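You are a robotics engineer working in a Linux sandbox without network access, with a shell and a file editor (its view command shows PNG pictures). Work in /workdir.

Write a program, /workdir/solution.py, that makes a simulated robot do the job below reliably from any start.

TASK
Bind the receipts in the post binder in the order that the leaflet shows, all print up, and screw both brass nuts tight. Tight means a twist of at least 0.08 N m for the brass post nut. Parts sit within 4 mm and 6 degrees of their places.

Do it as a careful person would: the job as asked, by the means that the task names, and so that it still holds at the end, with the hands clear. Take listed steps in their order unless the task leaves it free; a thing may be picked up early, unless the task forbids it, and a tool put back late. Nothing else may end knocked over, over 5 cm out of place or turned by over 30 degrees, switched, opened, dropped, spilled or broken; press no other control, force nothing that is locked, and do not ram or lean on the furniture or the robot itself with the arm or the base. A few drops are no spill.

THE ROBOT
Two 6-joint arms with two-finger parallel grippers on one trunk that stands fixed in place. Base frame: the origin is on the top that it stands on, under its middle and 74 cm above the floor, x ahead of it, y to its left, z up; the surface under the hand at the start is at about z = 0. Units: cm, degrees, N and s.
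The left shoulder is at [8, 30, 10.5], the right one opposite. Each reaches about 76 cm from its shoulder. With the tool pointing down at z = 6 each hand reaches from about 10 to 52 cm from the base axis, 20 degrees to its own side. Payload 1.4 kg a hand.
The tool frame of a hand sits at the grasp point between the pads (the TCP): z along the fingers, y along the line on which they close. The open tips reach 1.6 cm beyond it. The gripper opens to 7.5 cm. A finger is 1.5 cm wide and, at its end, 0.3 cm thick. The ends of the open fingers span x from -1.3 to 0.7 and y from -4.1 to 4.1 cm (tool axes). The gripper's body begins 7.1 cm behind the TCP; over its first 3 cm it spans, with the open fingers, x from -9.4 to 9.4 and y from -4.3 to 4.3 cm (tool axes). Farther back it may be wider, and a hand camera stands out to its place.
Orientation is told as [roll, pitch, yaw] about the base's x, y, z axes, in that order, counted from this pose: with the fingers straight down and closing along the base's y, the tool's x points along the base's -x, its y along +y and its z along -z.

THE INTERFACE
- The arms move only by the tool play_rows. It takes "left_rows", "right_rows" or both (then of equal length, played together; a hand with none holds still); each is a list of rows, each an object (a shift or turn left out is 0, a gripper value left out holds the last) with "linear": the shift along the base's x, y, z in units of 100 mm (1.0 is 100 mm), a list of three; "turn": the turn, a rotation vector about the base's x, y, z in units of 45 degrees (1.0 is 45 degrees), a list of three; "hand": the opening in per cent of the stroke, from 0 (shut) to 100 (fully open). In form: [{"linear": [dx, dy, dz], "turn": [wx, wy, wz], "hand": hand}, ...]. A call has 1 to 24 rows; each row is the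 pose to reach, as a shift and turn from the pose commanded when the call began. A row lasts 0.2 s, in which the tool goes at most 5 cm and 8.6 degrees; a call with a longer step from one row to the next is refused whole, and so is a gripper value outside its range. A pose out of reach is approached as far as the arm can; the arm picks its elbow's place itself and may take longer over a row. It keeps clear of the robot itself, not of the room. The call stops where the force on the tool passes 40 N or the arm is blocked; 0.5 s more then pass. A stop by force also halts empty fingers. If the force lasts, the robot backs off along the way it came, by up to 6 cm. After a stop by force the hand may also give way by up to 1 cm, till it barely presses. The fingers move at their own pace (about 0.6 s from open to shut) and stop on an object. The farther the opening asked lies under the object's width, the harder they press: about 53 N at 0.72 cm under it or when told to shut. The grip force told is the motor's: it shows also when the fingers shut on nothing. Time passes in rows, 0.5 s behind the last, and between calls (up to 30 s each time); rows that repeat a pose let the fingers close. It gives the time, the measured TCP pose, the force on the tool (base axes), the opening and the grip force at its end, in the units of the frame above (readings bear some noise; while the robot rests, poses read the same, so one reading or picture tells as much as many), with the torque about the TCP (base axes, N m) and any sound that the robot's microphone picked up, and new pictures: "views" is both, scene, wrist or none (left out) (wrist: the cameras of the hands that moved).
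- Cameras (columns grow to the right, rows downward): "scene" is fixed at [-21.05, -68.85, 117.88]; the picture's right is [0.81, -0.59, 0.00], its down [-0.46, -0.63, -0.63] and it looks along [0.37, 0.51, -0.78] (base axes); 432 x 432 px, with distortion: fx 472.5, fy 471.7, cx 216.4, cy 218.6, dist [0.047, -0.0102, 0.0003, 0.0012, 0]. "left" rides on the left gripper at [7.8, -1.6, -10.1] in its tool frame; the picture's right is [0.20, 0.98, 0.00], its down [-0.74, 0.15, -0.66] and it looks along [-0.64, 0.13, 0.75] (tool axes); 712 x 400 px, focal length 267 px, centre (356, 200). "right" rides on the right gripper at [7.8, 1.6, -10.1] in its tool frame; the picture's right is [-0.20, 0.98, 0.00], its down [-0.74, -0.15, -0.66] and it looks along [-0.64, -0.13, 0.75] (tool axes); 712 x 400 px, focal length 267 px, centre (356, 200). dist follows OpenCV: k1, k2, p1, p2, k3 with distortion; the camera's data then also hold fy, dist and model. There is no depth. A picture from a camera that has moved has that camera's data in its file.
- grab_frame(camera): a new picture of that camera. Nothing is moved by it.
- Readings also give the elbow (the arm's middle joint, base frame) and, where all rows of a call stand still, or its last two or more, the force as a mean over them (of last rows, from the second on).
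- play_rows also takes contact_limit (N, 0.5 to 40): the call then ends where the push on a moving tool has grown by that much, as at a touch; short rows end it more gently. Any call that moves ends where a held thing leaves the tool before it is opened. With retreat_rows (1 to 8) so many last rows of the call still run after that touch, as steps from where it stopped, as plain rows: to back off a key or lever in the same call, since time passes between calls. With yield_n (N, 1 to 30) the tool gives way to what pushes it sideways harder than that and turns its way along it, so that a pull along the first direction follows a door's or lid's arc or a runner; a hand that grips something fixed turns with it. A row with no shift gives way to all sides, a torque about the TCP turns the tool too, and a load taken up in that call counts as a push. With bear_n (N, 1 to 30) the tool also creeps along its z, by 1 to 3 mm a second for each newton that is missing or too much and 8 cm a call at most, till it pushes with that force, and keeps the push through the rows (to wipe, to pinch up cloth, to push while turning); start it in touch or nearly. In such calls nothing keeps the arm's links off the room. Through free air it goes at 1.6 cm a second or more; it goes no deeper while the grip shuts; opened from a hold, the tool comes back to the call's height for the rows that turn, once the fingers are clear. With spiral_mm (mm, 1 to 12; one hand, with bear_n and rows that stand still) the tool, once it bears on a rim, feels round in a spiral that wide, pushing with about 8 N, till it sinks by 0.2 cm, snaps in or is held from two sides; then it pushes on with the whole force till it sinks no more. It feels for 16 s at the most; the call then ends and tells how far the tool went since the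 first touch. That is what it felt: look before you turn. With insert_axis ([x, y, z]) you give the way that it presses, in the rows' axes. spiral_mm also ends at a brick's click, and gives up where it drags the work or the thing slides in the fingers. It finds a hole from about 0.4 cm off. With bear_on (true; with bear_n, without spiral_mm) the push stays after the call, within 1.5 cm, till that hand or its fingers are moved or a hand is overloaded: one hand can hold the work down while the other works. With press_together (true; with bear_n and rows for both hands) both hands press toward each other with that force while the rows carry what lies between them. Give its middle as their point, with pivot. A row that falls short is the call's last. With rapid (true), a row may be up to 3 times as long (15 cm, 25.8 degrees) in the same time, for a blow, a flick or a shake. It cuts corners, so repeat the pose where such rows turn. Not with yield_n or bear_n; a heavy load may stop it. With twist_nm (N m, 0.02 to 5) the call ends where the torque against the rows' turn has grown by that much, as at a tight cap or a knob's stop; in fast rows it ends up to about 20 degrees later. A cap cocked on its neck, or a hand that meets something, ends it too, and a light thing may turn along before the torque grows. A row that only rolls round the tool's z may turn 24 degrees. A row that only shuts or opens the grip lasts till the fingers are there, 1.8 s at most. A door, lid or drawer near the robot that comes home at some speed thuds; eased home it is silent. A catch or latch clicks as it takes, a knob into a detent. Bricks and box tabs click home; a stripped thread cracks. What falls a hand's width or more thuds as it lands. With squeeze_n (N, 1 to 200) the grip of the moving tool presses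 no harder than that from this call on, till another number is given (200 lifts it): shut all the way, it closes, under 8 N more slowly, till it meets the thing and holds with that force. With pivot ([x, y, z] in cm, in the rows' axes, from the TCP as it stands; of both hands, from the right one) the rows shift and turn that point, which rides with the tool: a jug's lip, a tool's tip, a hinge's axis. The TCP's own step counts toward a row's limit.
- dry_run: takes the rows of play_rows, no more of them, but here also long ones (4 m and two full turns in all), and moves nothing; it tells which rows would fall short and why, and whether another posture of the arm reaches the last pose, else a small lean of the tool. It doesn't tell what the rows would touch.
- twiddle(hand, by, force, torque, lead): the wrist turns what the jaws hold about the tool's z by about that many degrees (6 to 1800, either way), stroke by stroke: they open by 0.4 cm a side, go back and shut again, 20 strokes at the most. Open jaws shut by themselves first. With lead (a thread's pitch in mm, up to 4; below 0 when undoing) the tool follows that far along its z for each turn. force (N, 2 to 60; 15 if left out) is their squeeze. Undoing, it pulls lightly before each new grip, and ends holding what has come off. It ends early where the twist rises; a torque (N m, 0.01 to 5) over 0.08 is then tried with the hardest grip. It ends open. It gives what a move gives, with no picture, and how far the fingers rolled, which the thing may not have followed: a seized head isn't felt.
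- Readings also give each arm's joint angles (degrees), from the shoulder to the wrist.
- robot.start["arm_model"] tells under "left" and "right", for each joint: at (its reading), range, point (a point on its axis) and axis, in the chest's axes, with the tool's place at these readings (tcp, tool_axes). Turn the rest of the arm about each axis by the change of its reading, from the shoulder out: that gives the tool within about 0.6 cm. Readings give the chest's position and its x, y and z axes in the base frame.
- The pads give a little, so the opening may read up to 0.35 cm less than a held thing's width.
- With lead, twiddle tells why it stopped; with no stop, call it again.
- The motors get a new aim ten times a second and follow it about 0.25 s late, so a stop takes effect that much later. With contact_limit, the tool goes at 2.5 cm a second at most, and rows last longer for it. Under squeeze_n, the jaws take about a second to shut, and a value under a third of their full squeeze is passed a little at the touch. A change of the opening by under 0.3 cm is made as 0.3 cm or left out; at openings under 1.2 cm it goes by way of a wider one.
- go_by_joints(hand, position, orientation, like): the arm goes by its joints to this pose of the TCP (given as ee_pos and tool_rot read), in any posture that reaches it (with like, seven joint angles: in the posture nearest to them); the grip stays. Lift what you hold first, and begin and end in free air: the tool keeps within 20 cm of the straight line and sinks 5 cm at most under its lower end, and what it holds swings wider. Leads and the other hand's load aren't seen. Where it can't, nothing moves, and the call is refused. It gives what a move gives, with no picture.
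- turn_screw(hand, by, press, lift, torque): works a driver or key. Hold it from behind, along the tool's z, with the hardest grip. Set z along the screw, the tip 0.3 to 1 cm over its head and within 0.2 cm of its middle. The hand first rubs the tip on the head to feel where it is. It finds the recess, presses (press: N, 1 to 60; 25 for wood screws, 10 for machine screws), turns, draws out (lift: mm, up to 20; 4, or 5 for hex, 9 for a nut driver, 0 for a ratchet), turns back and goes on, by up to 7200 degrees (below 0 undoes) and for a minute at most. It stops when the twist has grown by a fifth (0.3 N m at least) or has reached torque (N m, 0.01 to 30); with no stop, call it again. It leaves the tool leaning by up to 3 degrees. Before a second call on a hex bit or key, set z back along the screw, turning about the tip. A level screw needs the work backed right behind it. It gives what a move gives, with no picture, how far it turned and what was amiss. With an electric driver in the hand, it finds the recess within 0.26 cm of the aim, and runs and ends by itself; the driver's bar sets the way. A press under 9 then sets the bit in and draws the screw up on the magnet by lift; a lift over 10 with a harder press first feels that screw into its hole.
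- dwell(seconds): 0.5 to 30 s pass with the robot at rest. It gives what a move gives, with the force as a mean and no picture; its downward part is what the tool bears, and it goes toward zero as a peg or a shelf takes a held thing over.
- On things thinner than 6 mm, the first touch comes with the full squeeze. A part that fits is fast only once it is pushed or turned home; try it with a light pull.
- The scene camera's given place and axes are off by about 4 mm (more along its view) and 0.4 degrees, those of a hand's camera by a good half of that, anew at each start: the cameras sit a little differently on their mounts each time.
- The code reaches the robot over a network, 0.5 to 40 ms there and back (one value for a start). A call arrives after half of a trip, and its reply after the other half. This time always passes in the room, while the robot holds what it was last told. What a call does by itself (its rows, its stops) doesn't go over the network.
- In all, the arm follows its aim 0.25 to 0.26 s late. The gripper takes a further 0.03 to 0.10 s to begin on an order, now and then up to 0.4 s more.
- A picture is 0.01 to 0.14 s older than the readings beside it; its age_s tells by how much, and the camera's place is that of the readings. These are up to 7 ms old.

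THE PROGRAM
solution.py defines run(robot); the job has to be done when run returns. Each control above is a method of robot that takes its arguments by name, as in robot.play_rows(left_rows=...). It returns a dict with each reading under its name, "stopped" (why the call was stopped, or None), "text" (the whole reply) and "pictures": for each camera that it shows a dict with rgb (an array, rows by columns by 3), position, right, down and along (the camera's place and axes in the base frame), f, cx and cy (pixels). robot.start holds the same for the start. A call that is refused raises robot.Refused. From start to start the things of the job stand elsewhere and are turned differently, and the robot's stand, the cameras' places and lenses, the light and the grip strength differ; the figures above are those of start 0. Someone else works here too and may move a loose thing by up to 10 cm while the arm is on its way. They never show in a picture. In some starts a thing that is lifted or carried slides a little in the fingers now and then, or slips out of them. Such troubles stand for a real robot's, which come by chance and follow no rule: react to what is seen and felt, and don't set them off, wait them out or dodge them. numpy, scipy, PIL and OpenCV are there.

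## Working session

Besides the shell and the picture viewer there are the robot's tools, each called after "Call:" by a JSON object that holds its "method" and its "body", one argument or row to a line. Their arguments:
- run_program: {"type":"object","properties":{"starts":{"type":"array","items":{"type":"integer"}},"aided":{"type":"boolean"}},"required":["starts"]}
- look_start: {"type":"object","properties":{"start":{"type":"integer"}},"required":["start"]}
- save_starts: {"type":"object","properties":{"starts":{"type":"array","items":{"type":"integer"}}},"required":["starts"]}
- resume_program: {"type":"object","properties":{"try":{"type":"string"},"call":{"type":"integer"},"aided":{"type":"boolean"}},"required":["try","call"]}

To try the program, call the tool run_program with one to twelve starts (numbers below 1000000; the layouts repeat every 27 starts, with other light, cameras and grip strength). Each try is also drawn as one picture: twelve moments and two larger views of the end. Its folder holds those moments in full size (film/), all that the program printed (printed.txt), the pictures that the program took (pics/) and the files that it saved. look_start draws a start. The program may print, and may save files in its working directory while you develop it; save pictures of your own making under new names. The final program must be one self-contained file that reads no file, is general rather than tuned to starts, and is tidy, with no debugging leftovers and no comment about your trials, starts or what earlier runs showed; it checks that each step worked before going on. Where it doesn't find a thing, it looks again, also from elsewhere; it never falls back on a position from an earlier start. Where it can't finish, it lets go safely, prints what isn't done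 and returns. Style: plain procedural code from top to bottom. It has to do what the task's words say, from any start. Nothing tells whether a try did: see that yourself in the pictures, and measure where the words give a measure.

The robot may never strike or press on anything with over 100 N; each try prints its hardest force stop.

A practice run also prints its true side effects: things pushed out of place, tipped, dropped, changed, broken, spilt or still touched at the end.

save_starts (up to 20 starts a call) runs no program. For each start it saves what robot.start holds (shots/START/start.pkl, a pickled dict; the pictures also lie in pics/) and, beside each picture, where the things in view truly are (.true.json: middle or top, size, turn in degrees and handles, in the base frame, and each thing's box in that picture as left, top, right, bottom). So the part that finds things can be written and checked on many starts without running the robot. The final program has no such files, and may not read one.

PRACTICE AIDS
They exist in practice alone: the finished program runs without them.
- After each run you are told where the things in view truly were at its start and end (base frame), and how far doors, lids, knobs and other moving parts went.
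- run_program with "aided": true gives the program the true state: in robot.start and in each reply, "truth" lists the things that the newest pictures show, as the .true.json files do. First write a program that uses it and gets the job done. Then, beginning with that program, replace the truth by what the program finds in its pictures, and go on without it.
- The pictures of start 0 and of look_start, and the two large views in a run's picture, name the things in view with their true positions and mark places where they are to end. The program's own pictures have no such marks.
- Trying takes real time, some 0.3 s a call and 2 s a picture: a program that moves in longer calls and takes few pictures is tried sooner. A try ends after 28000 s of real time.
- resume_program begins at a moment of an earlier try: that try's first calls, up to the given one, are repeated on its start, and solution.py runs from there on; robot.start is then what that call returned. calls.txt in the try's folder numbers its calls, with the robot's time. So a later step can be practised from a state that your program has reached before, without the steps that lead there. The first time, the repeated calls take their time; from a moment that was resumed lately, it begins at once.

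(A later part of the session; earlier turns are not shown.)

View /workdir/v/a.png

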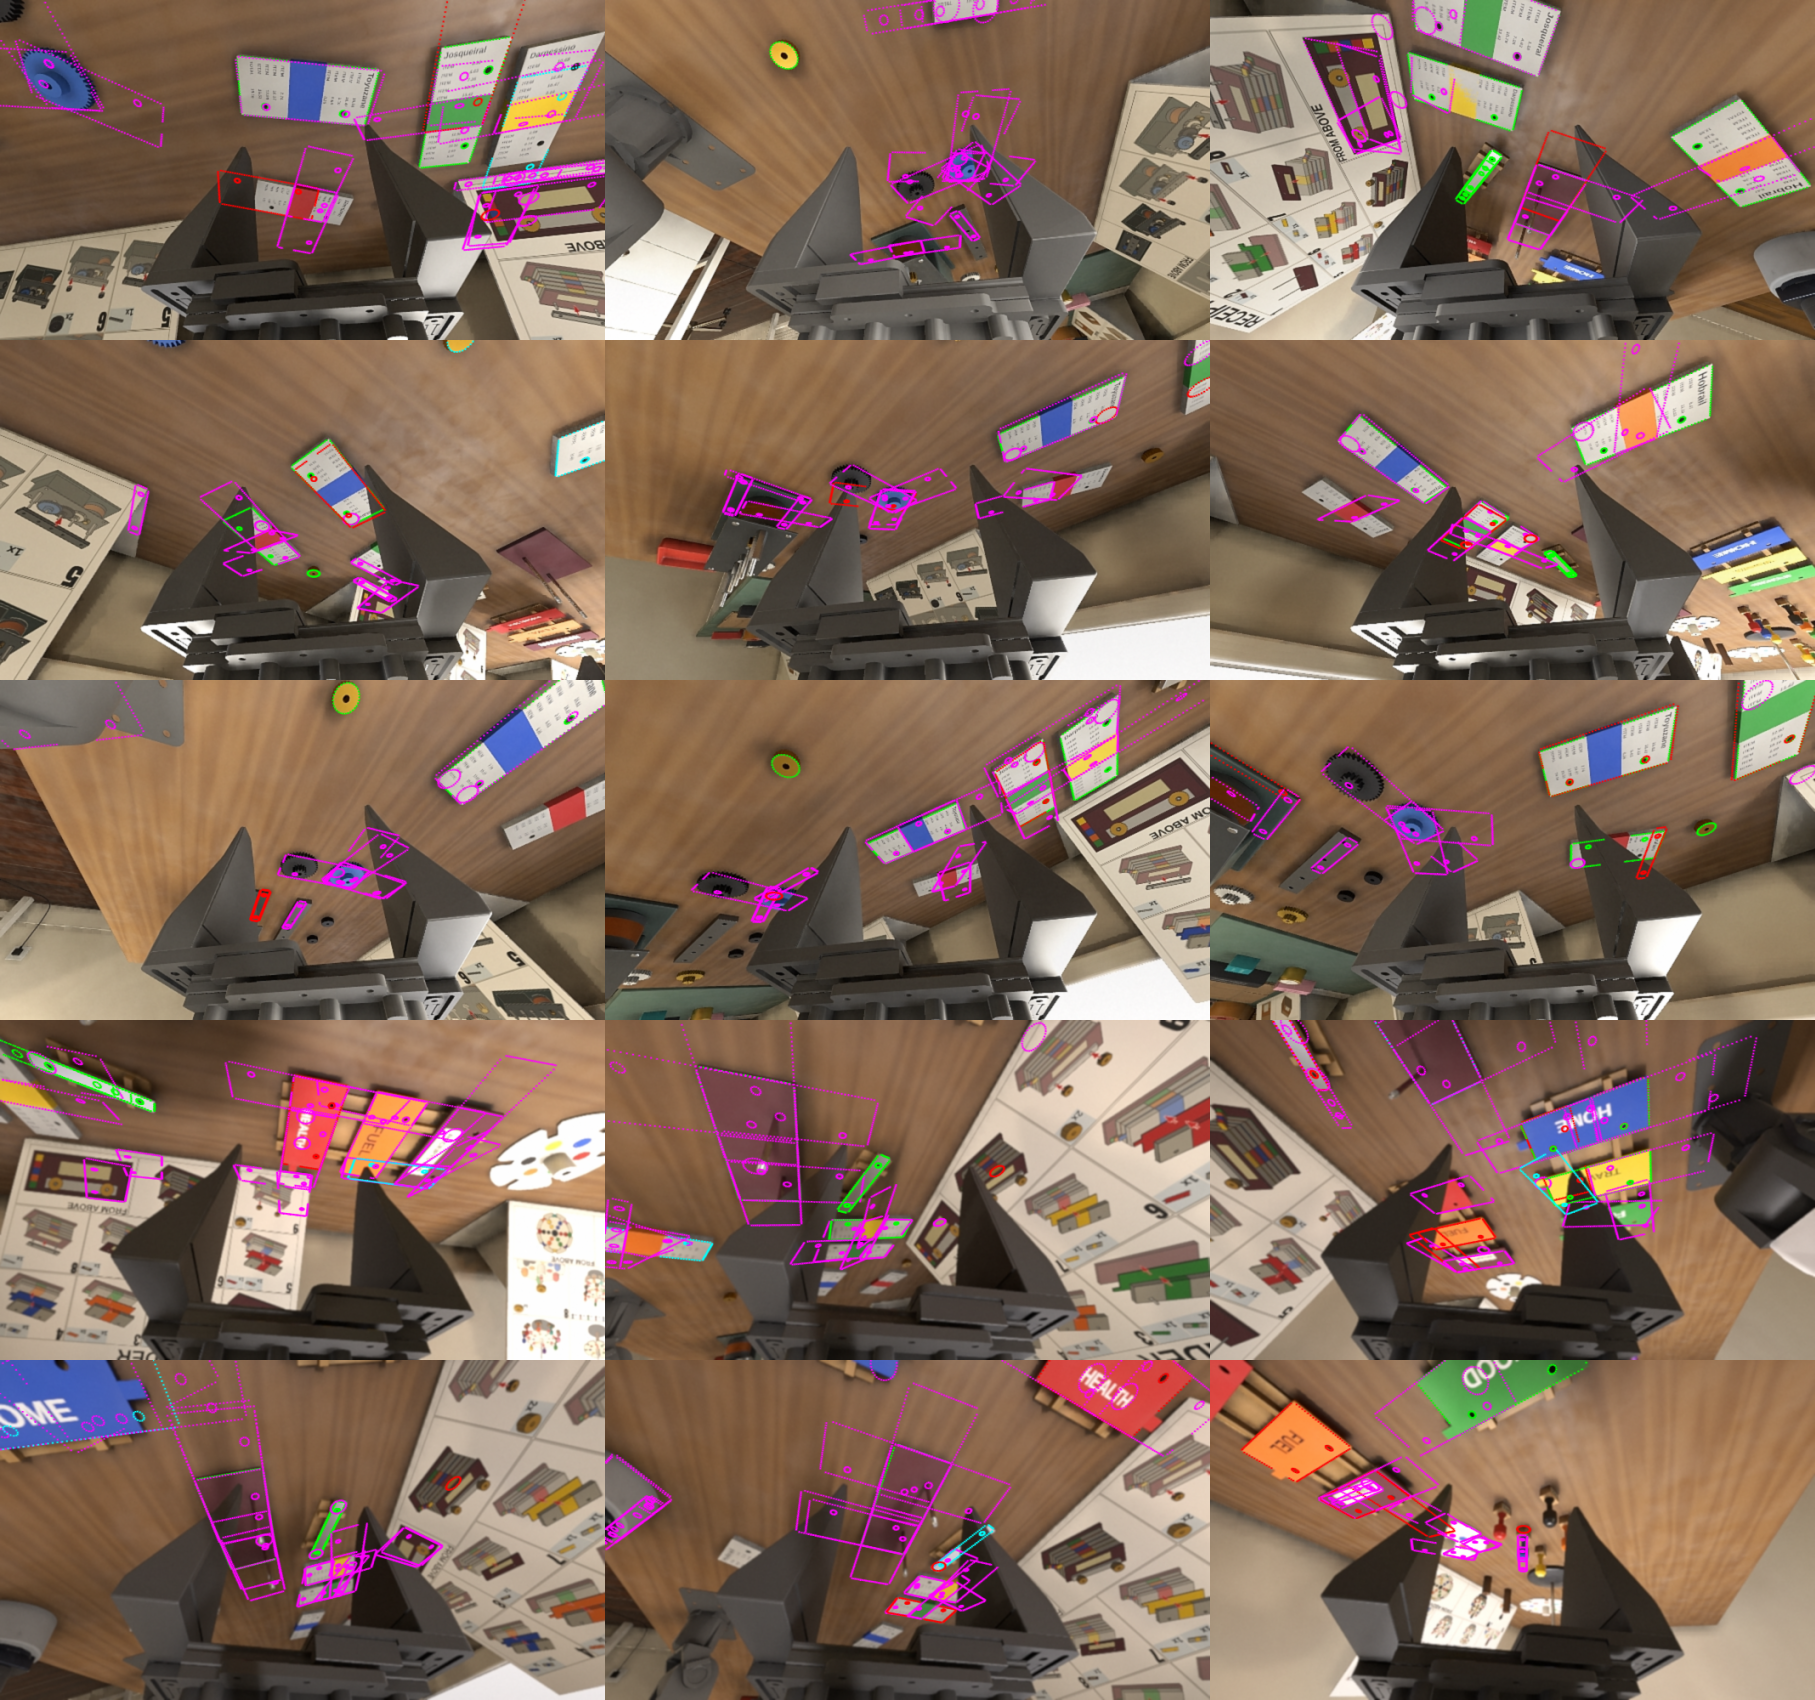

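```bash
cd /workdir && ls -la . src runs && cat src/a_core.py
```

```text
.:
total 84
drwxr-xr-x  8 agent agent 4096 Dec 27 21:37 .
drwxr-xr-x 22 root  root  4096 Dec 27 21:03 ..
-rw-r--r--  1 agent agent  710 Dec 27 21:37 dv.py
-rw-r--r--  1 agent agent  752 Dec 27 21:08 mont.py
-rw-r--r--  1 agent agent 3988 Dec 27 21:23 off1.py
-rw-r--r--  1 agent agent 2903 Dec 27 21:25 off2.py
-rw-r--r--  1 agent agent 1698 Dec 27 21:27 off3.py
drwxr-xr-x  2 agent agent 4096 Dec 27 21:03 pics
drwxr-xr-x  8 agent agent 4096 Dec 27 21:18 runs
drwxr-xr-x 33 agent agent 4096 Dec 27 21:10 shots
-rw-r--r--  1 agent agent 4125 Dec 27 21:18 solution.py
drwxr-xr-x  2 agent agent 4096 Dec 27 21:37 src
drwxr-xr-x  3 agent agent 4096 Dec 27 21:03 start0
-rw-r--r--  1 agent agent 2288 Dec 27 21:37 t1.py
-rw-r--r--  1 agent agent  761 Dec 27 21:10 truths.py
drwxr-xr-x  2 agent agent 4096 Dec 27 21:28 v
-rw-r--r--  1 agent agent 1098 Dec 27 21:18 x1.py
-rw-r--r--  1 agent agent 3027 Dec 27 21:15 xlib.py
-rw-r--r--  1 agent agent 2249 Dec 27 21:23 xv.py

runs:
total 32
drwxr-xr-x 8 agent agent 4096 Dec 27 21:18 .
drwxr-xr-x 8 agent agent 4096 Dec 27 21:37 ..
drwxr-xr-x 3 agent agent 4096 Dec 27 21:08 002_start1
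drwxr-xr-x 4 agent agent 4096 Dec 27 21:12 004_start0
drwxr-xr-x 4 agent agent 4096 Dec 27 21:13 005_start0
drwxr-xr-x 4 agent agent 4096 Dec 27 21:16 006_start0
drwxr-xr-x 4 agent agent 4096 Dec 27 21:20 007_start0
drwxr-xr-x 4 agent agent 4096 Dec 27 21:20 007_start3

src:
total 36
drwxr-xr-x 2 agent agent  4096 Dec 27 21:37 .
drwxr-xr-x 8 agent agent  4096 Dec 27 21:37 ..
-rw-r--r-- 1 agent agent  8937 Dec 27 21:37 a_core.py
-rw-r--r-- 1 agent agent 14474 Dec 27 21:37 b_vision.py
"""Binds the receipts in the post binder.  Units: cm, degrees, N.  Poses are 4 x 4 matrices."""
import cv2
import numpy as np
from scipy.spatial.transform import Rotation

# ---------------------------------------------------------------- the robot

SIDE = {"left": 1, "right": -1}
DOWN = np.diag([-1.0, 1.0, -1.0, 1.0])
LIMITS = np.array([[-148, 173], [-88, 118], [2, 175], [-88, 88], [2, 178], [-118, 118]], float)
LAG = np.array([0.3, 1.0, 1.0, 0.8, 0.85, 0.9])  # how far friction keeps a joint behind its command
SLACK = np.array([0.25, 0.08, 0.08, 0.15, 0.3, 0.2])  # play between a motor and its link
FINGER_END = 1.6
FINGER_MIDDLE = -0.2

arms = {}
room = {}


class Trouble(Exception):
    """A step did not work."""


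# ---------------------------------------------------------------- geometry

def shift(x=0.0, y=0.0, z=0.0):
    pose = np.eye(4)
    pose[:3, 3] = x, y, z
    return pose


def turn(x=0.0, y=0.0, z=0.0):
    pose = np.eye(4)
    pose[:3, :3] = cv2.Rodrigues(np.radians([x, y, z]))[0]
    return pose


def nudge(step):
    return shift(*step[:3]) @ turn(*step[3:])


def turn_of(pose):
    return Rotation.from_matrix(pose[:3, :3]).as_rotvec(degrees=True)


def yaw_of(pose):
    return np.degrees(np.arctan2(pose[1, 0], pose[0, 0]))


def wrap(angle):
    return (angle + 180) % 360 - 180


def inverse(pose):
    return np.linalg.inv(pose)


def carry(pose, points):
    return np.asarray(points) @ pose[:3, :3].T + pose[:3, 3]


def lying(x, y, z, yaw):
    return shift(x, y, z) @ turn(z=yaw)


def levelled(pose, z):
    return lying(pose[0, 3], pose[1, 3], z, yaw_of(pose))


def slopes(function, at, step=1e-3):
    """The value of a vector function and its Jacobian."""
    value = function(at)
    return value, np.stack([(function(at + step * unit) - value) / step for unit in np.eye(len(at))], axis=-1)


# ---------------------------------------------------------------- kinematics

def links(hand, q):
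    """The frames of the elbow, the wrist's pitch joint and the tool."""
    side = SIDE[hand]
    elbow = shift(6, 30 * side, 10.5) @ turn(z=-side * q[0]) @ shift(x=2) @ turn(y=q[1]) @ shift(z=26.4)
    wrist = elbow @ turn(y=q[2]) @ shift(-6, 0, 24.5) @ turn(y=q[3])
    tool = wrist @ shift(z=7.4) @ turn(x=-side * (q[4] - 90)) @ turn(z=-side * q[5]) @ shift(4.4, 0, 16.63)
    return elbow, wrist, tool


def forward(hand, q):
    return links(hand, q)[2]


def backward(hand, pose):
    """The joint angles for a tool pose, or None if the arm is too short."""
    side = SIDE[hand]
    x, y, z = carry(pose, [-4.4, 0, -16.63]) - [6, 30 * side, 10.5]
    swing = np.degrees(np.arctan2(y, x))
    local = turn(z=-swing) @ pose
    sideways = np.degrees(np.arcsin(np.clip(-local[1, 2], -1, 1)))
    pitch = np.arctan2(local[0, 2], local[2, 2]) % (2 * np.pi)
    out, up = np.hypot(x, y) - 2 - 7.4 * np.sin(pitch), z - 7.4 * np.cos(pitch)
    upper, lower = 26.4, np.hypot(6, 24.5)
    cosine = (out ** 2 + up ** 2 - upper ** 2 - lower ** 2) / (2 * upper * lower)
    if abs(cosine) > 1:
        return None
    bend = np.arccos(cosine)
    shoulder = np.degrees(np.arctan2(out, up) - np.arctan2(lower * np.sin(bend), upper + lower * cosine))
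    elbow = np.degrees(bend + np.arctan2(6, 24.5))
    pitch = np.degrees(pitch)
    roll = yaw_of(turn(x=-sideways) @ turn(y=-pitch) @ local)
    return np.array([-side * swing, shoulder, elbow, pitch - shoulder - elbow, 90 - side * sideways, -side * roll])


def tool_pose(hand):
    """Where the tool truly is: its readings with the offsets that the pictures have shown."""
    return forward(hand, arms[hand]["q"] + arms[hand]["offset"])


def joints_for(hand, pose):
    """The joint readings at which the tool is truly at this pose, or None."""
    q = backward(hand, pose)
    return None if q is None else q - arms[hand]["offset"]


def leeway(q):
    """How many degrees the joints are from their ends, and the elbow from being straight."""
    if q is None:
        return -99.0
    return min((q - LIMITS[:, 0]).min(), (LIMITS[:, 1] - q).min(), (q[2] - 22) / 3)


# ---------------------------------------------------------------- moving

def read_pose(reply, hand):
    pose = shift(*reply[hand + "_ee_pos"])
    pose[:3, :3] = Rotation.from_euler("xyz", reply[hand + "_tool_rot"], degrees=True).as_matrix()
    return pose @ DOWN


def take_readings(reply):
    for hand, arm in arms.items():
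        q = backward(hand, read_pose(reply, hand))
        arm["q"] = np.delete(reply[hand + "_joint angles"], 2) if q is None else q
        arm["width"] = reply[hand + "_gripper_width"]


def start_arms(robot):
    room["robot"] = robot
    for hand, side in SIDE.items():
        mount = shift(7.81, -1.61 * side, -10.09)
        mount[:3, :3] = [[0.2030 * side, -0.7386, -0.6428], [0.9792, 0.1531 * side, 0.1332 * side], [0, -0.6565, 0.7543]]
        arms[hand] = dict(aim=read_pose(robot.start, hand), bias=np.zeros(6), offset=np.zeros(6),
                          doubt=np.eye(6) * 2.0 ** 2, mount=mount, held=None)
    take_readings(robot.start)
    for arm in arms.values():
        arm["seen_at"] = arm["q"]


def play(hand, commands, opening=None, **options):
    """Sends the joint commands as rows.  False if they were cut short."""
    arm = arms[hand]
    aims = [arm["aim"]]
    for command in commands:
        first, last = aims[-1], forward(hand, np.clip(command, LIMITS[:, 0] + 0.7, LIMITS[:, 1] - 0.7))
        way, rotation = last[:3, 3] - first[:3, 3], turn_of(last @ inverse(first))
        count = int(max(np.linalg.norm(way) / 4.9, np.linalg.norm(rotation) / 8.4)) + 1
        for part in np.arange(1, count + 1) / count:
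            aims.append(turn(*rotation * part) @ first)
            aims[-1][:3, 3] = first[:3, 3] + way * part
    for begin in range(1, len(aims), 24):
        rows = []
        for aim in aims[begin:begin + 24]:
            rows.append({"linear": ((aim - arm["aim"])[:3, 3] / 10).tolist(),
                         "turn": (turn_of(aim @ inverse(arm["aim"])) / 45).tolist()})
            if opening is not None:
                rows[-1]["hand"] = float(np.clip(opening / 7.5 * 100, 0, 100))
        reply = room["robot"].play_rows(**{hand + "_rows": rows}, **options)
        take_readings(reply)
        arm["aim"] = aims[begin:begin + 24][-1]
        if reply["stopped"] or "out of reach" in reply["text"]:
            arm["aim"], arm["bias"] = read_pose(reply, hand), np.zeros(6)
            return False
    return True


def follow(hand, path, opening=None, free=True, fine=0.12):
    """Moves through joint readings, with each joint's command ahead by what its friction takes."""
    arm = arms[hand]
    last, push, commands = arm["q"], np.zeros(6), []
    for q in path:
        moves = np.abs(q - last) > fine
        push, last = np.where(moves, np.sign(q - last), push), np.where(moves, q, last)
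        commands.append(q + arm["bias"] + push * LAG)
    if len(commands) > 2:
        commands.append(commands[-1])
    done = play(hand, commands, opening)
    if done and free:
        excess = backward(hand, arm["aim"]) - arm["q"] - arm["bias"] - push * LAG
        arm["bias"] += np.where(push != 0, excess, 0) * (0.5 if len(path) > 1 else 1.0)
    return done


def joint_line(hand, first, last, pace=1.0):
    """Steps from one set of joint angles to another, slow at both ends."""
    a, b = forward(hand, first), forward(hand, last)
    size = max(np.linalg.norm((a - b)[:3, 3]) / 3.0, np.abs(last - first).max() / 5.5) / pace
    count = int(size + min(size, 1.0)) + 1
    parts = np.arange(1, count + 1) / count
    return [first + (last - first) * part for part in (parts + parts ** 2 * (3 - 2 * parts)) / 2]


def straight_line(hand, pose, pace=1.0):
    """Joint steps that take the tool straight to a pose near by."""
    first = tool_pose(hand)
    way, rotation = pose[:3, 3] - first[:3, 3], turn_of(pose @ inverse(first))
    count = int(max(np.linalg.norm(way) / 1.5, np.linalg.norm(rotation) / 4) / pace) + 1
    path = []
    for part in np.arange(1, count + 1) / count:
        between = turn(*rotation * part) @ first
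        between[:3, 3] = first[:3, 3] + way * part
        path.append(joints_for(hand, between))
    if any(q is None for q in path):
        raise Trouble("out of reach")
    return path


def slide(hand, pose, opening=None, free=True, pace=1.0):
    return follow(hand, straight_line(hand, pose, pace), opening, free)


def settle(hand, pose, within=0.15, tries=4):
    """Corrects the joints until the tool is read at the pose."""
    for _ in range(tries):
        error = inverse(pose) @ tool_pose(hand)
        if np.linalg.norm(error[:3, 3]) < within and np.linalg.norm(turn_of(error)) < 6 * within:
            break
        slide(hand, pose)


def set_fingers(hand, opening, squeeze=None):
    options = {} if squeeze is None else {"squeeze_n": squeeze}
    return play(hand, [backward(hand, arms[hand]["aim"])], opening, **options)
```

```bash
cd /workdir && cat src/b_vision.py && cat dv.py t1.py mont.py truths.py
```

```text
# ---------------------------------------------------------------- the things

ORDER = ["green", "orange", "blue", "red", "yellow"]  # from the bottom up, each card under its bundle
REST_TOP = 1.3
POST_TOP = 8.3
POSTS = np.array([[-4.0, 1.7, 0.0], [4.0, 1.7, 0.0]])

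# A thing's frame lies on its top face, midway between its holes, with x along it.
SHAPES = {
    "board": dict(size=(15.6, 6.8, 0.5), middle=0.7, colour="maroon", holes=[]),
    "bundle": dict(size=(13.0, 5.6, 0.9), middle=0.0, colour="paper", holes=POSTS),
    "cover": dict(size=(13.6, 5.6, 0.5), middle=0.0, colour="maroon", holes=POSTS),
    "strip": dict(size=(11.0, 1.6, 0.5), middle=0.0, colour="steel", holes=POSTS * [1, 0, 0]),
    "nut": dict(size=(2.2, 2.2, 0.75), middle=0.0, colour="brass", holes=[]),
}
for number, colour in enumerate(ORDER):
    SHAPES[colour + " card"] = dict(size=(13.0, 5.6, 0.2), middle=0.0, colour=colour, holes=POSTS, tab=2.2 - 1.1 * number)

# Colours as log(red / green), log(blue / green).
WOOD = np.array([0.23, -0.24])
HUES = dict(paper=(0.01, -0.04), steel=(0.01, -0.02), red=(0.88, -0.04), orange=(0.55, -0.62), yellow=(0.1, -0.85),
            green=(-0.62, -0.55), blue=(-0.33, 0.62), maroon=(0.38, 0.05), brass=(0.25, -0.85))

# The outlines of the two fingers in the right hand's picture, shut and open.
FINGER_OUTLINES = np.array([
    [[(349, 163), (355, 180), (366, 317), (486, 313), (503, 350), (503, 400), (263, 400), (263, 354), (284, 283)],
     [(277, 175), (288, 193), (298, 327), (342, 327), (355, 360), (355, 400), (139, 400), (139, 364), (178, 293)]],
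    [[(352, 163), (367, 200), (430, 282), (437, 312), (440, 366), (440, 400), (350, 400), (350, 340), (347, 175)],
     [(431, 148), (463, 182), (577, 265), (598, 293), (548, 366), (555, 400), (466, 400), (464, 340), (428, 160)]]])


# ---------------------------------------------------------------- seeing

def clear_of_fingers(hand, width):
    covered = np.zeros((400, 712), np.uint8)
    for shut, wide in FINGER_OUTLINES:
        cv2.fillPoly(covered, [np.int32(shut + (wide - shut) * width / 7.5)], 1)
    cv2.fillPoly(covered, [np.int32([(195, 374), (500, 349), (520, 400), (195, 400)])], 1)
    covered = cv2.dilate(covered, cv2.getStructuringElement(cv2.MORPH_ELLIPSE, (15, 15)))
    covered[:3] = covered[-3:] = covered[:, :3] = covered[:, -3:] = 1
    return np.float32(1 - (covered if hand == "right" else covered[:, ::-1]))


def make_view(hand, picture):
    arm = arms[hand]
    smooth = cv2.GaussianBlur(np.float32(picture["rgb"]), (0, 0), 0.6)
    logs = np.log(smooth + 10)
    hue = logs[..., [0, 2]] - logs[..., [1]]
    wooden = np.float32(np.linalg.norm(hue - WOOD, axis=2) < 0.15)[::8, ::8] + 1e-3
    wood_light = cv2.GaussianBlur(logs[::8, ::8, 2] * wooden, (0, 0), 7) / cv2.GaussianBlur(wooden, (0, 0), 7)
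    return dict(hand=hand, rgb=smooth, hue=hue, light=logs[..., 2] - cv2.resize(wood_light, (712, 400)),
                clear=clear_of_fingers(hand, arm["width"]), q=arm["q"], pose=tool_pose(hand) @ arm["mount"],
                focal=picture["f"], centre=np.array([picture["cx"], picture["cy"]]))


def look(hand):
    arm = arms[hand]
    travel = np.abs(arm["q"] - arm["seen_at"]).max()
    arm["doubt"] = arm["doubt"] + np.eye(6) * (0.004 * travel) ** 2
    arm["seen_at"] = arm["q"]
    return make_view(hand, room["robot"].grab_frame(camera=hand)["pictures"][hand])


def pixels(view, points):
    local = carry(inverse(view["pose"]), points)
    return local[..., :2] / np.maximum(local[..., 2:], 1e-3) * view["focal"] + view["centre"]


def sample(image, at):
    grid = np.float32(np.clip(at, -9, 999)).reshape(-1, at.shape[-2], 2)
    values = cv2.remap(image, grid, None, cv2.INTER_LINEAR)
    return values.reshape(at.shape[:-1] + image.shape[2:])


def likeness(view, colour):
    """For each pixel, from 0 to 1, how much more it looks like this colour than like the table."""
    if colour not in view:
        axis = HUES[colour] - WOOD
        along = (view["hue"] - WOOD) @ axis / (axis @ axis)
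        across = np.abs((view["hue"] - WOOD) @ [axis[1], -axis[0]]) / (axis @ axis)
        like = np.clip(1.3 * along, 0, 1) * np.clip(2 - 2.5 * across / np.maximum(along, 0.6), 0, 1)
        if colour == "paper":
            like *= np.clip(view["light"] / 0.4 + 0.2, 0, 1)
        view[colour] = np.float32(like)
    return view[colour]


def masks_of(shape, yaw, cell):
    """Templates of a thing's face and of the margin round it, seen from above."""
    length, width, _ = shape["size"]
    count = int(np.hypot(length + 2, width + 2) / 2 / cell)
    steps = np.arange(-count, count + 1) * cell
    x, y = carry(turn(z=-yaw), np.dstack([*np.meshgrid(steps, steps), np.zeros((len(steps),) * 2)])).T[:2]
    x, y = x.T, y.T
    outside = np.maximum(np.abs(x) - length / 2, np.abs(y) - width / 2)
    if shape["colour"] == "brass":
        outside = np.hypot(x, y) - length / 2
    face, margin = outside < -0.1, (outside > 0.2) & (outside < 1.1)
    if shape["colour"] == "paper":
        face &= np.abs(x) > 1.8
    return np.float32(face / face.sum()), np.float32(margin / margin.sum())


def candidates(view, shape, top, middle, reach, most=4, cell=0.3):
    """Rough poses at which a thing of this shape may lie with its top at this height, the best first."""
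    steps = np.arange(-reach - 8, reach + 8, cell)
    grid = np.dstack([*np.meshgrid(middle[0] + steps, middle[1] + steps), np.full((len(steps),) * 2, top)])
    at = pixels(view, grid)
    rays = grid - view["pose"][:3, 3]
    seen = sample(view["clear"], at) * (np.linalg.norm(rays[..., :2], axis=2) < -2.3 * rays[..., 2])
    seen = np.float32(seen)
    like = sample(likeness(view, shape["colour"]), at) * seen
    if shape["colour"] == "brass":
        like = np.maximum(like, sample(np.float32(np.clip(view["light"] / 0.3 - 0.7, 0, 1)), at) * seen)
    best, best_yaw = np.zeros_like(like), np.zeros_like(like)
    for yaw in [0] if shape["colour"] == "brass" else range(0, 180, 6):
        face, margin = masks_of(shape, yaw, cell)
        face_seen, margin_seen, on_face, on_margin = (cv2.filter2D(image, -1, mask, borderType=cv2.BORDER_CONSTANT)
                                                      for image in (seen, like) for mask in (face, margin))
        contrast = on_face / (face_seen + 0.01) - 1.3 * on_margin / (margin_seen + 0.01)
        score = contrast * np.clip(face_seen / 0.7, 0, 1)
        best_yaw[score > best] = yaw
        best = np.maximum(best, score)
    best[np.abs(grid[..., :2] - middle[:2]).max(axis=2) > reach] = 0
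    found = []
    while len(found) < most and best.max() > 0.25:
        peak = np.unravel_index(best.argmax(), best.shape)
        found.append(lying(*grid[peak], best_yaw[peak]) @ shift(x=-shape["middle"]))
        best[np.linalg.norm(grid - grid[peak], axis=2) < shape["size"][1] * 0.9] = 0
    return found


def circle(middle, radius, count):
    angles = np.linspace(0, 2 * np.pi, count, endpoint=False)
    outward = np.c_[np.cos(angles), np.sin(angles), np.zeros(count)]
    return middle + radius * outward, outward


def outline(shape, eye, whole_body):
    """Points on a thing's edges, with their outward directions: of its top face or, seen from eye, its whole body."""
    length, width, height = shape["size"]
    if shape["colour"] == "brass":
        points, outward = circle(np.zeros(3), length / 2, 32)
    else:
        points, outward = [], []
        for sign in (-1, 1):
            for x in np.arange(-length / 2 + 0.4, length / 2 - 0.3, 0.3):
                if shape["colour"] != "paper" or abs(x) > 1.9:
                    points.append([x + shape["middle"], sign * width / 2, 0])
                    outward.append([0, sign, 0])
            for y in np.linspace(0.3 - width / 2, width / 2 - 0.3, int(width / 0.25)):
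                if sign < 0 or abs(y - shape.get("tab", 99)) > 0.8:
                    points.append([sign * length / 2 + shape["middle"], y, 0])
                    outward.append([sign, 0, 0])
        points, outward = np.array(points), np.array(outward, float)
    if whole_body:
        points[((eye - points) * outward).sum(axis=1) > 0, 2] = -height
    return points, outward


def hole_rims(shape):
    rims = [circle(hole, 0.33, 14) for hole in shape["holes"]]
    return np.vstack([rim[0] for rim in rims]), -np.vstack([rim[1] for rim in rims])


def find_edges(view, pose, points, outward, reach, image, signed):
    """Searches across each edge point for the step in the image: where it is, which way is across, and how strong."""
    at = pixels(view, carry(pose, points))
    sideways = np.cross(outward, np.where(np.abs(outward[:, 2:]) < 0.5, [0, 0, 1], [1, 0, 0]))
    tangent = pixels(view, carry(pose, points + 0.02 * sideways)) - at
    across = tangent[:, ::-1] * [1, -1] / (np.linalg.norm(tangent, axis=1, keepdims=True) + 1e-9)
    across *= np.sign(((pixels(view, carry(pose, points + 0.02 * outward)) - at) * across).sum(axis=1, keepdims=True))
    window = 5 if signed else 3
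    steps = np.arange(-2 * reach - window, 2 * reach + window + 1) / 2
    lines = at[:, None] + steps[None, :, None] * across[:, None]
    along = across[:, None, ::-1] * [1, -1]
    profile = np.atleast_3d(sum(sample(image, lines + k * along) for k in (-1, 0, 1)) / 3)
    sums = np.cumsum(np.pad(profile, ((0, 0), (1, 0), (0, 0))), axis=1)
    k = np.arange(window, len(steps) - window)
    fall = (sums[:, k] - sums[:, k - window] - sums[:, k + window + 1] + sums[:, k + 1]) / window
    response = fall[..., 0] if signed else np.linalg.norm(fall, axis=2)
    peak = (response * (1 - 0.4 * (steps[k] / reach) ** 2)).argmax(axis=1)
    rows, inner = np.arange(len(at)), np.clip(peak, 1, len(k) - 2)
    before, strength, after = response[rows, inner - 1], response[rows, inner], response[rows, inner + 1]
    offset = steps[k][inner] + 0.25 * np.clip((before - after) / np.minimum(before - 2 * strength + after, -1e-6), -2, 2)
    seen = sample(view["clear"], at[None])[0] > 0.99
    return at + offset[:, None] * across, across, strength * (peak == inner) * seen, seen


def solve(residuals, step, spread, rounds=3, scale=0.5):
    """Robust least squares in pixels, with a prior of this spread on the unknowns.  Gives them and their covariance."""
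    prior = np.diag(1 / np.square(spread))
    for _ in range(rounds):
        value, jacobian = slopes(residuals, step)
        weighted = jacobian.T / (1 + (value / scale) ** 2)
        covariance = np.linalg.inv(weighted @ jacobian + prior)
        step = step - covariance @ (weighted @ value + prior @ step)
    return step, covariance


def fit(view, shape, guess, spread, reaches=(12, 8, 5)):
    """Fits a thing's outline to the picture.  Gives its pose, how much of the outline agrees, and how much is in view."""
    step = np.zeros(6)
    for number, reach in enumerate([*reaches, 3, 2, 2]):
        rough = number < len(reaches)
        pose = guess @ nudge(step)
        eye = carry(inverse(pose), view["pose"][:3, 3])
        points, outward = outline(shape, eye, shape["colour"] in ORDER + ["maroon"])
        if rough:
            image, least = likeness(view, shape["colour"]), 0.25
            if shape["colour"] == "paper":
                image = view["light"]
        else:
            image, least = view["rgb"], 7
            if len(shape["holes"]):
                points, outward = (np.vstack(pair) for pair in zip((points, outward), hole_rims(shape)))
        edges, across, strength, seen = find_edges(view, pose, points, outward, reach, image, rough)
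        good = strength > least

        def residuals(trial):
            return ((pixels(view, carry(guess @ nudge(trial), points[good])) - edges[good]) * across[good]).sum(axis=1)

        step, covariance = solve(residuals, step, spread, scale=reach / 4)
    agreeing = (np.abs(residuals(step)) < 0.9).sum()
    return dict(pose=guess @ nudge(step), covariance=covariance, agree=agreeing / max(seen.sum(), 1), seen=seen.mean())


def spot(view, image, pose, middle, radius):
    """The mean of an image over a disc on a thing's face, or None if that is hidden."""
    points = np.vstack([circle(np.array(middle), radius * part, 8)[0] for part in (0.5, 1)])
    at = pixels(view, carry(pose, points))[None]
    return sample(image, at)[0].mean(axis=0) if sample(view["clear"], at).min() > 0.99 else None


def hole_contrast(view, pose, holes):
    """How plainly a hole shows at the plainer of these places."""
    contrasts = [0.0]
    for hole in holes:
        inside = spot(view, view["rgb"], pose, hole, 0.2)
        rim = pixels(view, carry(pose, circle(hole, 0.65, 12)[0]))[None]
        if inside is not None:
            contrasts.append(np.linalg.norm(np.log((np.median(sample(view["rgb"], rim)[0], axis=0) + 10) / (inside + 10))))
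    return max(contrasts)


def band_colour(view, pose):
    """The colour of a bundle's band, or None if it is hidden.  The yellow band may look as pale as the paper."""
    hues = [spot(view, view["hue"], pose, (0, y, 0), 0.6) for y in (-2, -1, 0, 1, 2)]
    hues = [hue for hue in hues if hue is not None]
    if not hues:
        return None
    hue = np.median(hues, axis=0) - HUES["paper"]
    if np.linalg.norm(hue) < 0.15:
        return "yellow"
    return max(ORDER, key=lambda colour: hue @ HUES[colour] / np.linalg.norm(HUES[colour]))


def learn_offsets(view, found, top):
    """Corrects the arm's joint offsets by a thing that is known to lie level with its top at this height."""
    hand = view["hand"]
    arm = arms[hand]
    in_camera = inverse(view["pose"]) @ found["pose"]

    def unevenness(change):
        pose = forward(hand, view["q"] + change[:6]) @ arm["mount"] @ in_camera @ nudge(change[6:])
        return np.array([pose[2, 3] - top, np.degrees(pose[2, 0]), np.degrees(pose[2, 1])])

    error, jacobian = slopes(unevenness, np.r_[arm["offset"], np.zeros(6)])
    by_joint, by_fit = jacobian[:, :6], jacobian[:, 6:]
    noise = by_fit @ found["covariance"] @ by_fit.T + by_joint * SLACK ** 2 @ by_joint.T + np.diag([0.1, 0.3, 0.3]) ** 2
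    weight = np.linalg.inv(by_joint @ arm["doubt"] @ by_joint.T + noise)
    if error @ weight @ error > 20:
        return False
    gain = arm["doubt"] @ by_joint.T @ weight
    arm["offset"] = arm["offset"] - gain @ error
    arm["doubt"] = arm["doubt"] - gain @ by_joint @ arm["doubt"]
    view["pose"] = forward(hand, view["q"] + arm["offset"]) @ arm["mount"]
    found["pose"] = view["pose"] @ in_camera
    return True
import importlib.util,pickle,sys,glob,json,numpy as np,cv2,types,time
np.set_printoptions(precision=2,suppress=True,linewidth=200)
S=types.ModuleType('S')
exec(compile(''.join(open(f).read() for f in sorted(glob.glob('/workdir/src/[a-y]_*.py'))),'sol','exec'),S.__dict__)
from mont import mont
def draw(im,view,shape,pose,col=(255,255,0),sc=1):
    p,_=S.outline(shape,S.carry(S.inverse(pose),view['pose'][:3,3]),False)
    if len(shape['holes']): p=np.vstack([p,S.hole_rims(shape)[0]])
    for u in S.pixels(view,S.carry(pose,p)):
        if abs(u).max()<2000: cv2.circle(im,tuple(np.int32(((u+.5)*sc-.5)*8)),4,col,-1,cv2.LINE_AA,3)
def bgr(view): return np.uint8(np.clip(view['rgb'][...,::-1],0,255)).copy()
from dv import *
from xv import truth_of
import collections
for run in sys.argv[1:]:
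  L=pickle.load(open(f'runs/{run}/log.pkl','rb'));T=truth_of(L)
  S.start_arms(types.SimpleNamespace(start=L[0][1]));ims=[];st=collections.defaultdict(list)
  t0=time.time()
  for tag,r in L:
    for h,pic in r.get('pictures',{}).items():
        if h=='scene': continue
        S.take_readings(r);a=S.arms[h];a['doubt']=a['doubt']+np.eye(6)*(.004*abs(a['q']-a['seen_at']).max())**2;a['seen_at']=a['q']
        v=S.make_view(h,pic);im=bgr(v);mid=v['pose'][:3,3]+v['pose'][:3,2]*[15,15,0]
        for n,sh in S.SHAPES.items():
            top=sh['size'][2]+(S.REST_TOP if n in('cover','strip') or 'card' in n else 0)
            for g in S.candidates(v,sh,top,mid,28):
                sp=[1,1,1,4,4,5] if n not in('nut','strip') else [1,1,.3,1,1,5]
                f=S.fit(v,sh,g,sp)
                if len(sh['holes']) and n!='strip':
                    c=[S.hole_contrast(v,f['pose']@S.turn(z=a),sh['holes']) for a in (0,180)]
                    if c[1]>c[0]: f=S.fit(v,sh,f['pose']@S.turn(z=180),sp,(4,))
                    c=sorted(c)
                else: c=[0,S.hole_contrast(v,f['pose'],sh['holes'] if n=='strip' else [np.zeros(3)])]
                key={'board':'back','cover':'front'}.get(n,n.replace(' card',' tab'))
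                d=[(np.linalg.norm(S.carry(f['pose'],[sh['middle']+.7*('card' in n),0,0])[:2]-t['centre'][:2]),t['name']) for t in T if key in t['name']]
                ok=min(d)[0]<3
                acc=f['agree']>.6 and f['seen']>.5
                if acc and n not in('nut','strip'): acc=S.learn_offsets(v,f,top)
                st[n.split()[-1],ok].append((f['agree'],f['seen'],*c,acc))
                if n=='bundle' and ok and acc and S.band_colour(v,f['pose'])!=min(d)[1].split()[0]: print('band',S.band_colour(v,f['pose']),min(d))
                draw(im,v,sh,f['pose'],(0,255,0) if acc and ok else (0,0,255) if acc else (255,255,0) if ok else (255,0,255))
        ims.append(im)
  print(time.time()-t0,len(ims),[S.arms[h]['offset'] for h in S.arms])
  for k,x in sorted(st.items()):
    x=np.array(x);print(k,len(x),'agree',np.percentile(x[:,0],[0,25,50,75,100]),'hole',np.percentile(x[:,3],[0,25,50,100]),'acc',x[:,4].sum())
  mont(ims[::3][:15],3,.85,'v/a.png')
import sys,cv2,numpy as np
def mont(files,cols,scale,out,labels=None):
    ims=[cv2.imread(f) if isinstance(f,str) else f for f in files]
    ims=[cv2.resize(i,None,fx=scale,fy=scale,interpolation=cv2.INTER_CUBIC if scale>1 else cv2.INTER_AREA) for i in ims]
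    h=max(i.shape[0] for i in ims);w=max(i.shape[1] for i in ims)
    rows=(len(ims)+cols-1)//cols
    M=np.zeros((rows*h,cols*w,3),np.uint8)
    for k,i in enumerate(ims):
        r,c=divmod(k,cols);M[r*h:r*h+i.shape[0],c*w:c*w+i.shape[1]]=i
        if labels: cv2.putText(M,str(labels[k]),(c*w+4,r*h+16),0,0.55,(0,255,255),2)
    cv2.imwrite(out,M)
if __name__=='__main__':
    mont(sys.argv[4:],int(sys.argv[1]),float(sys.argv[2]),sys.argv[3],[f.split('/')[-1][:-4] for f in sys.argv[4:]])
import json,glob
def load(i):
    T={}
    for c in ['scene','left','right']:
        for t in json.load(open(f'shots/{i}/pics/000_{c}.true.json'))['things']:
            T[(t['name'],tuple(t['centre']))]=t
    return list(T.values())
if __name__=='__main__':
  names=set()
  for i in range(31):
    T=load(i)
    s=[]
    for t in sorted(T,key=lambda t:t['name'].split()[-1]):
        names.add((t['name'],tuple(t['size']),tuple(sorted(t.keys()))))
        n=t['name']
        if 'bundle' in n or 'nut' in n or 'strip' in n or 'binder' in n and 'front' not in n:
            s.append(f"{n[:3]}({t['centre'][0]:.0f},{t['centre'][1]:.0f},{t['yaw']:.0f}{'' if not t['tilt'] else ' T'+str(t['tilt'])})")
    print(i,' '.join(s))
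  for n in sorted(names): print(n)
```

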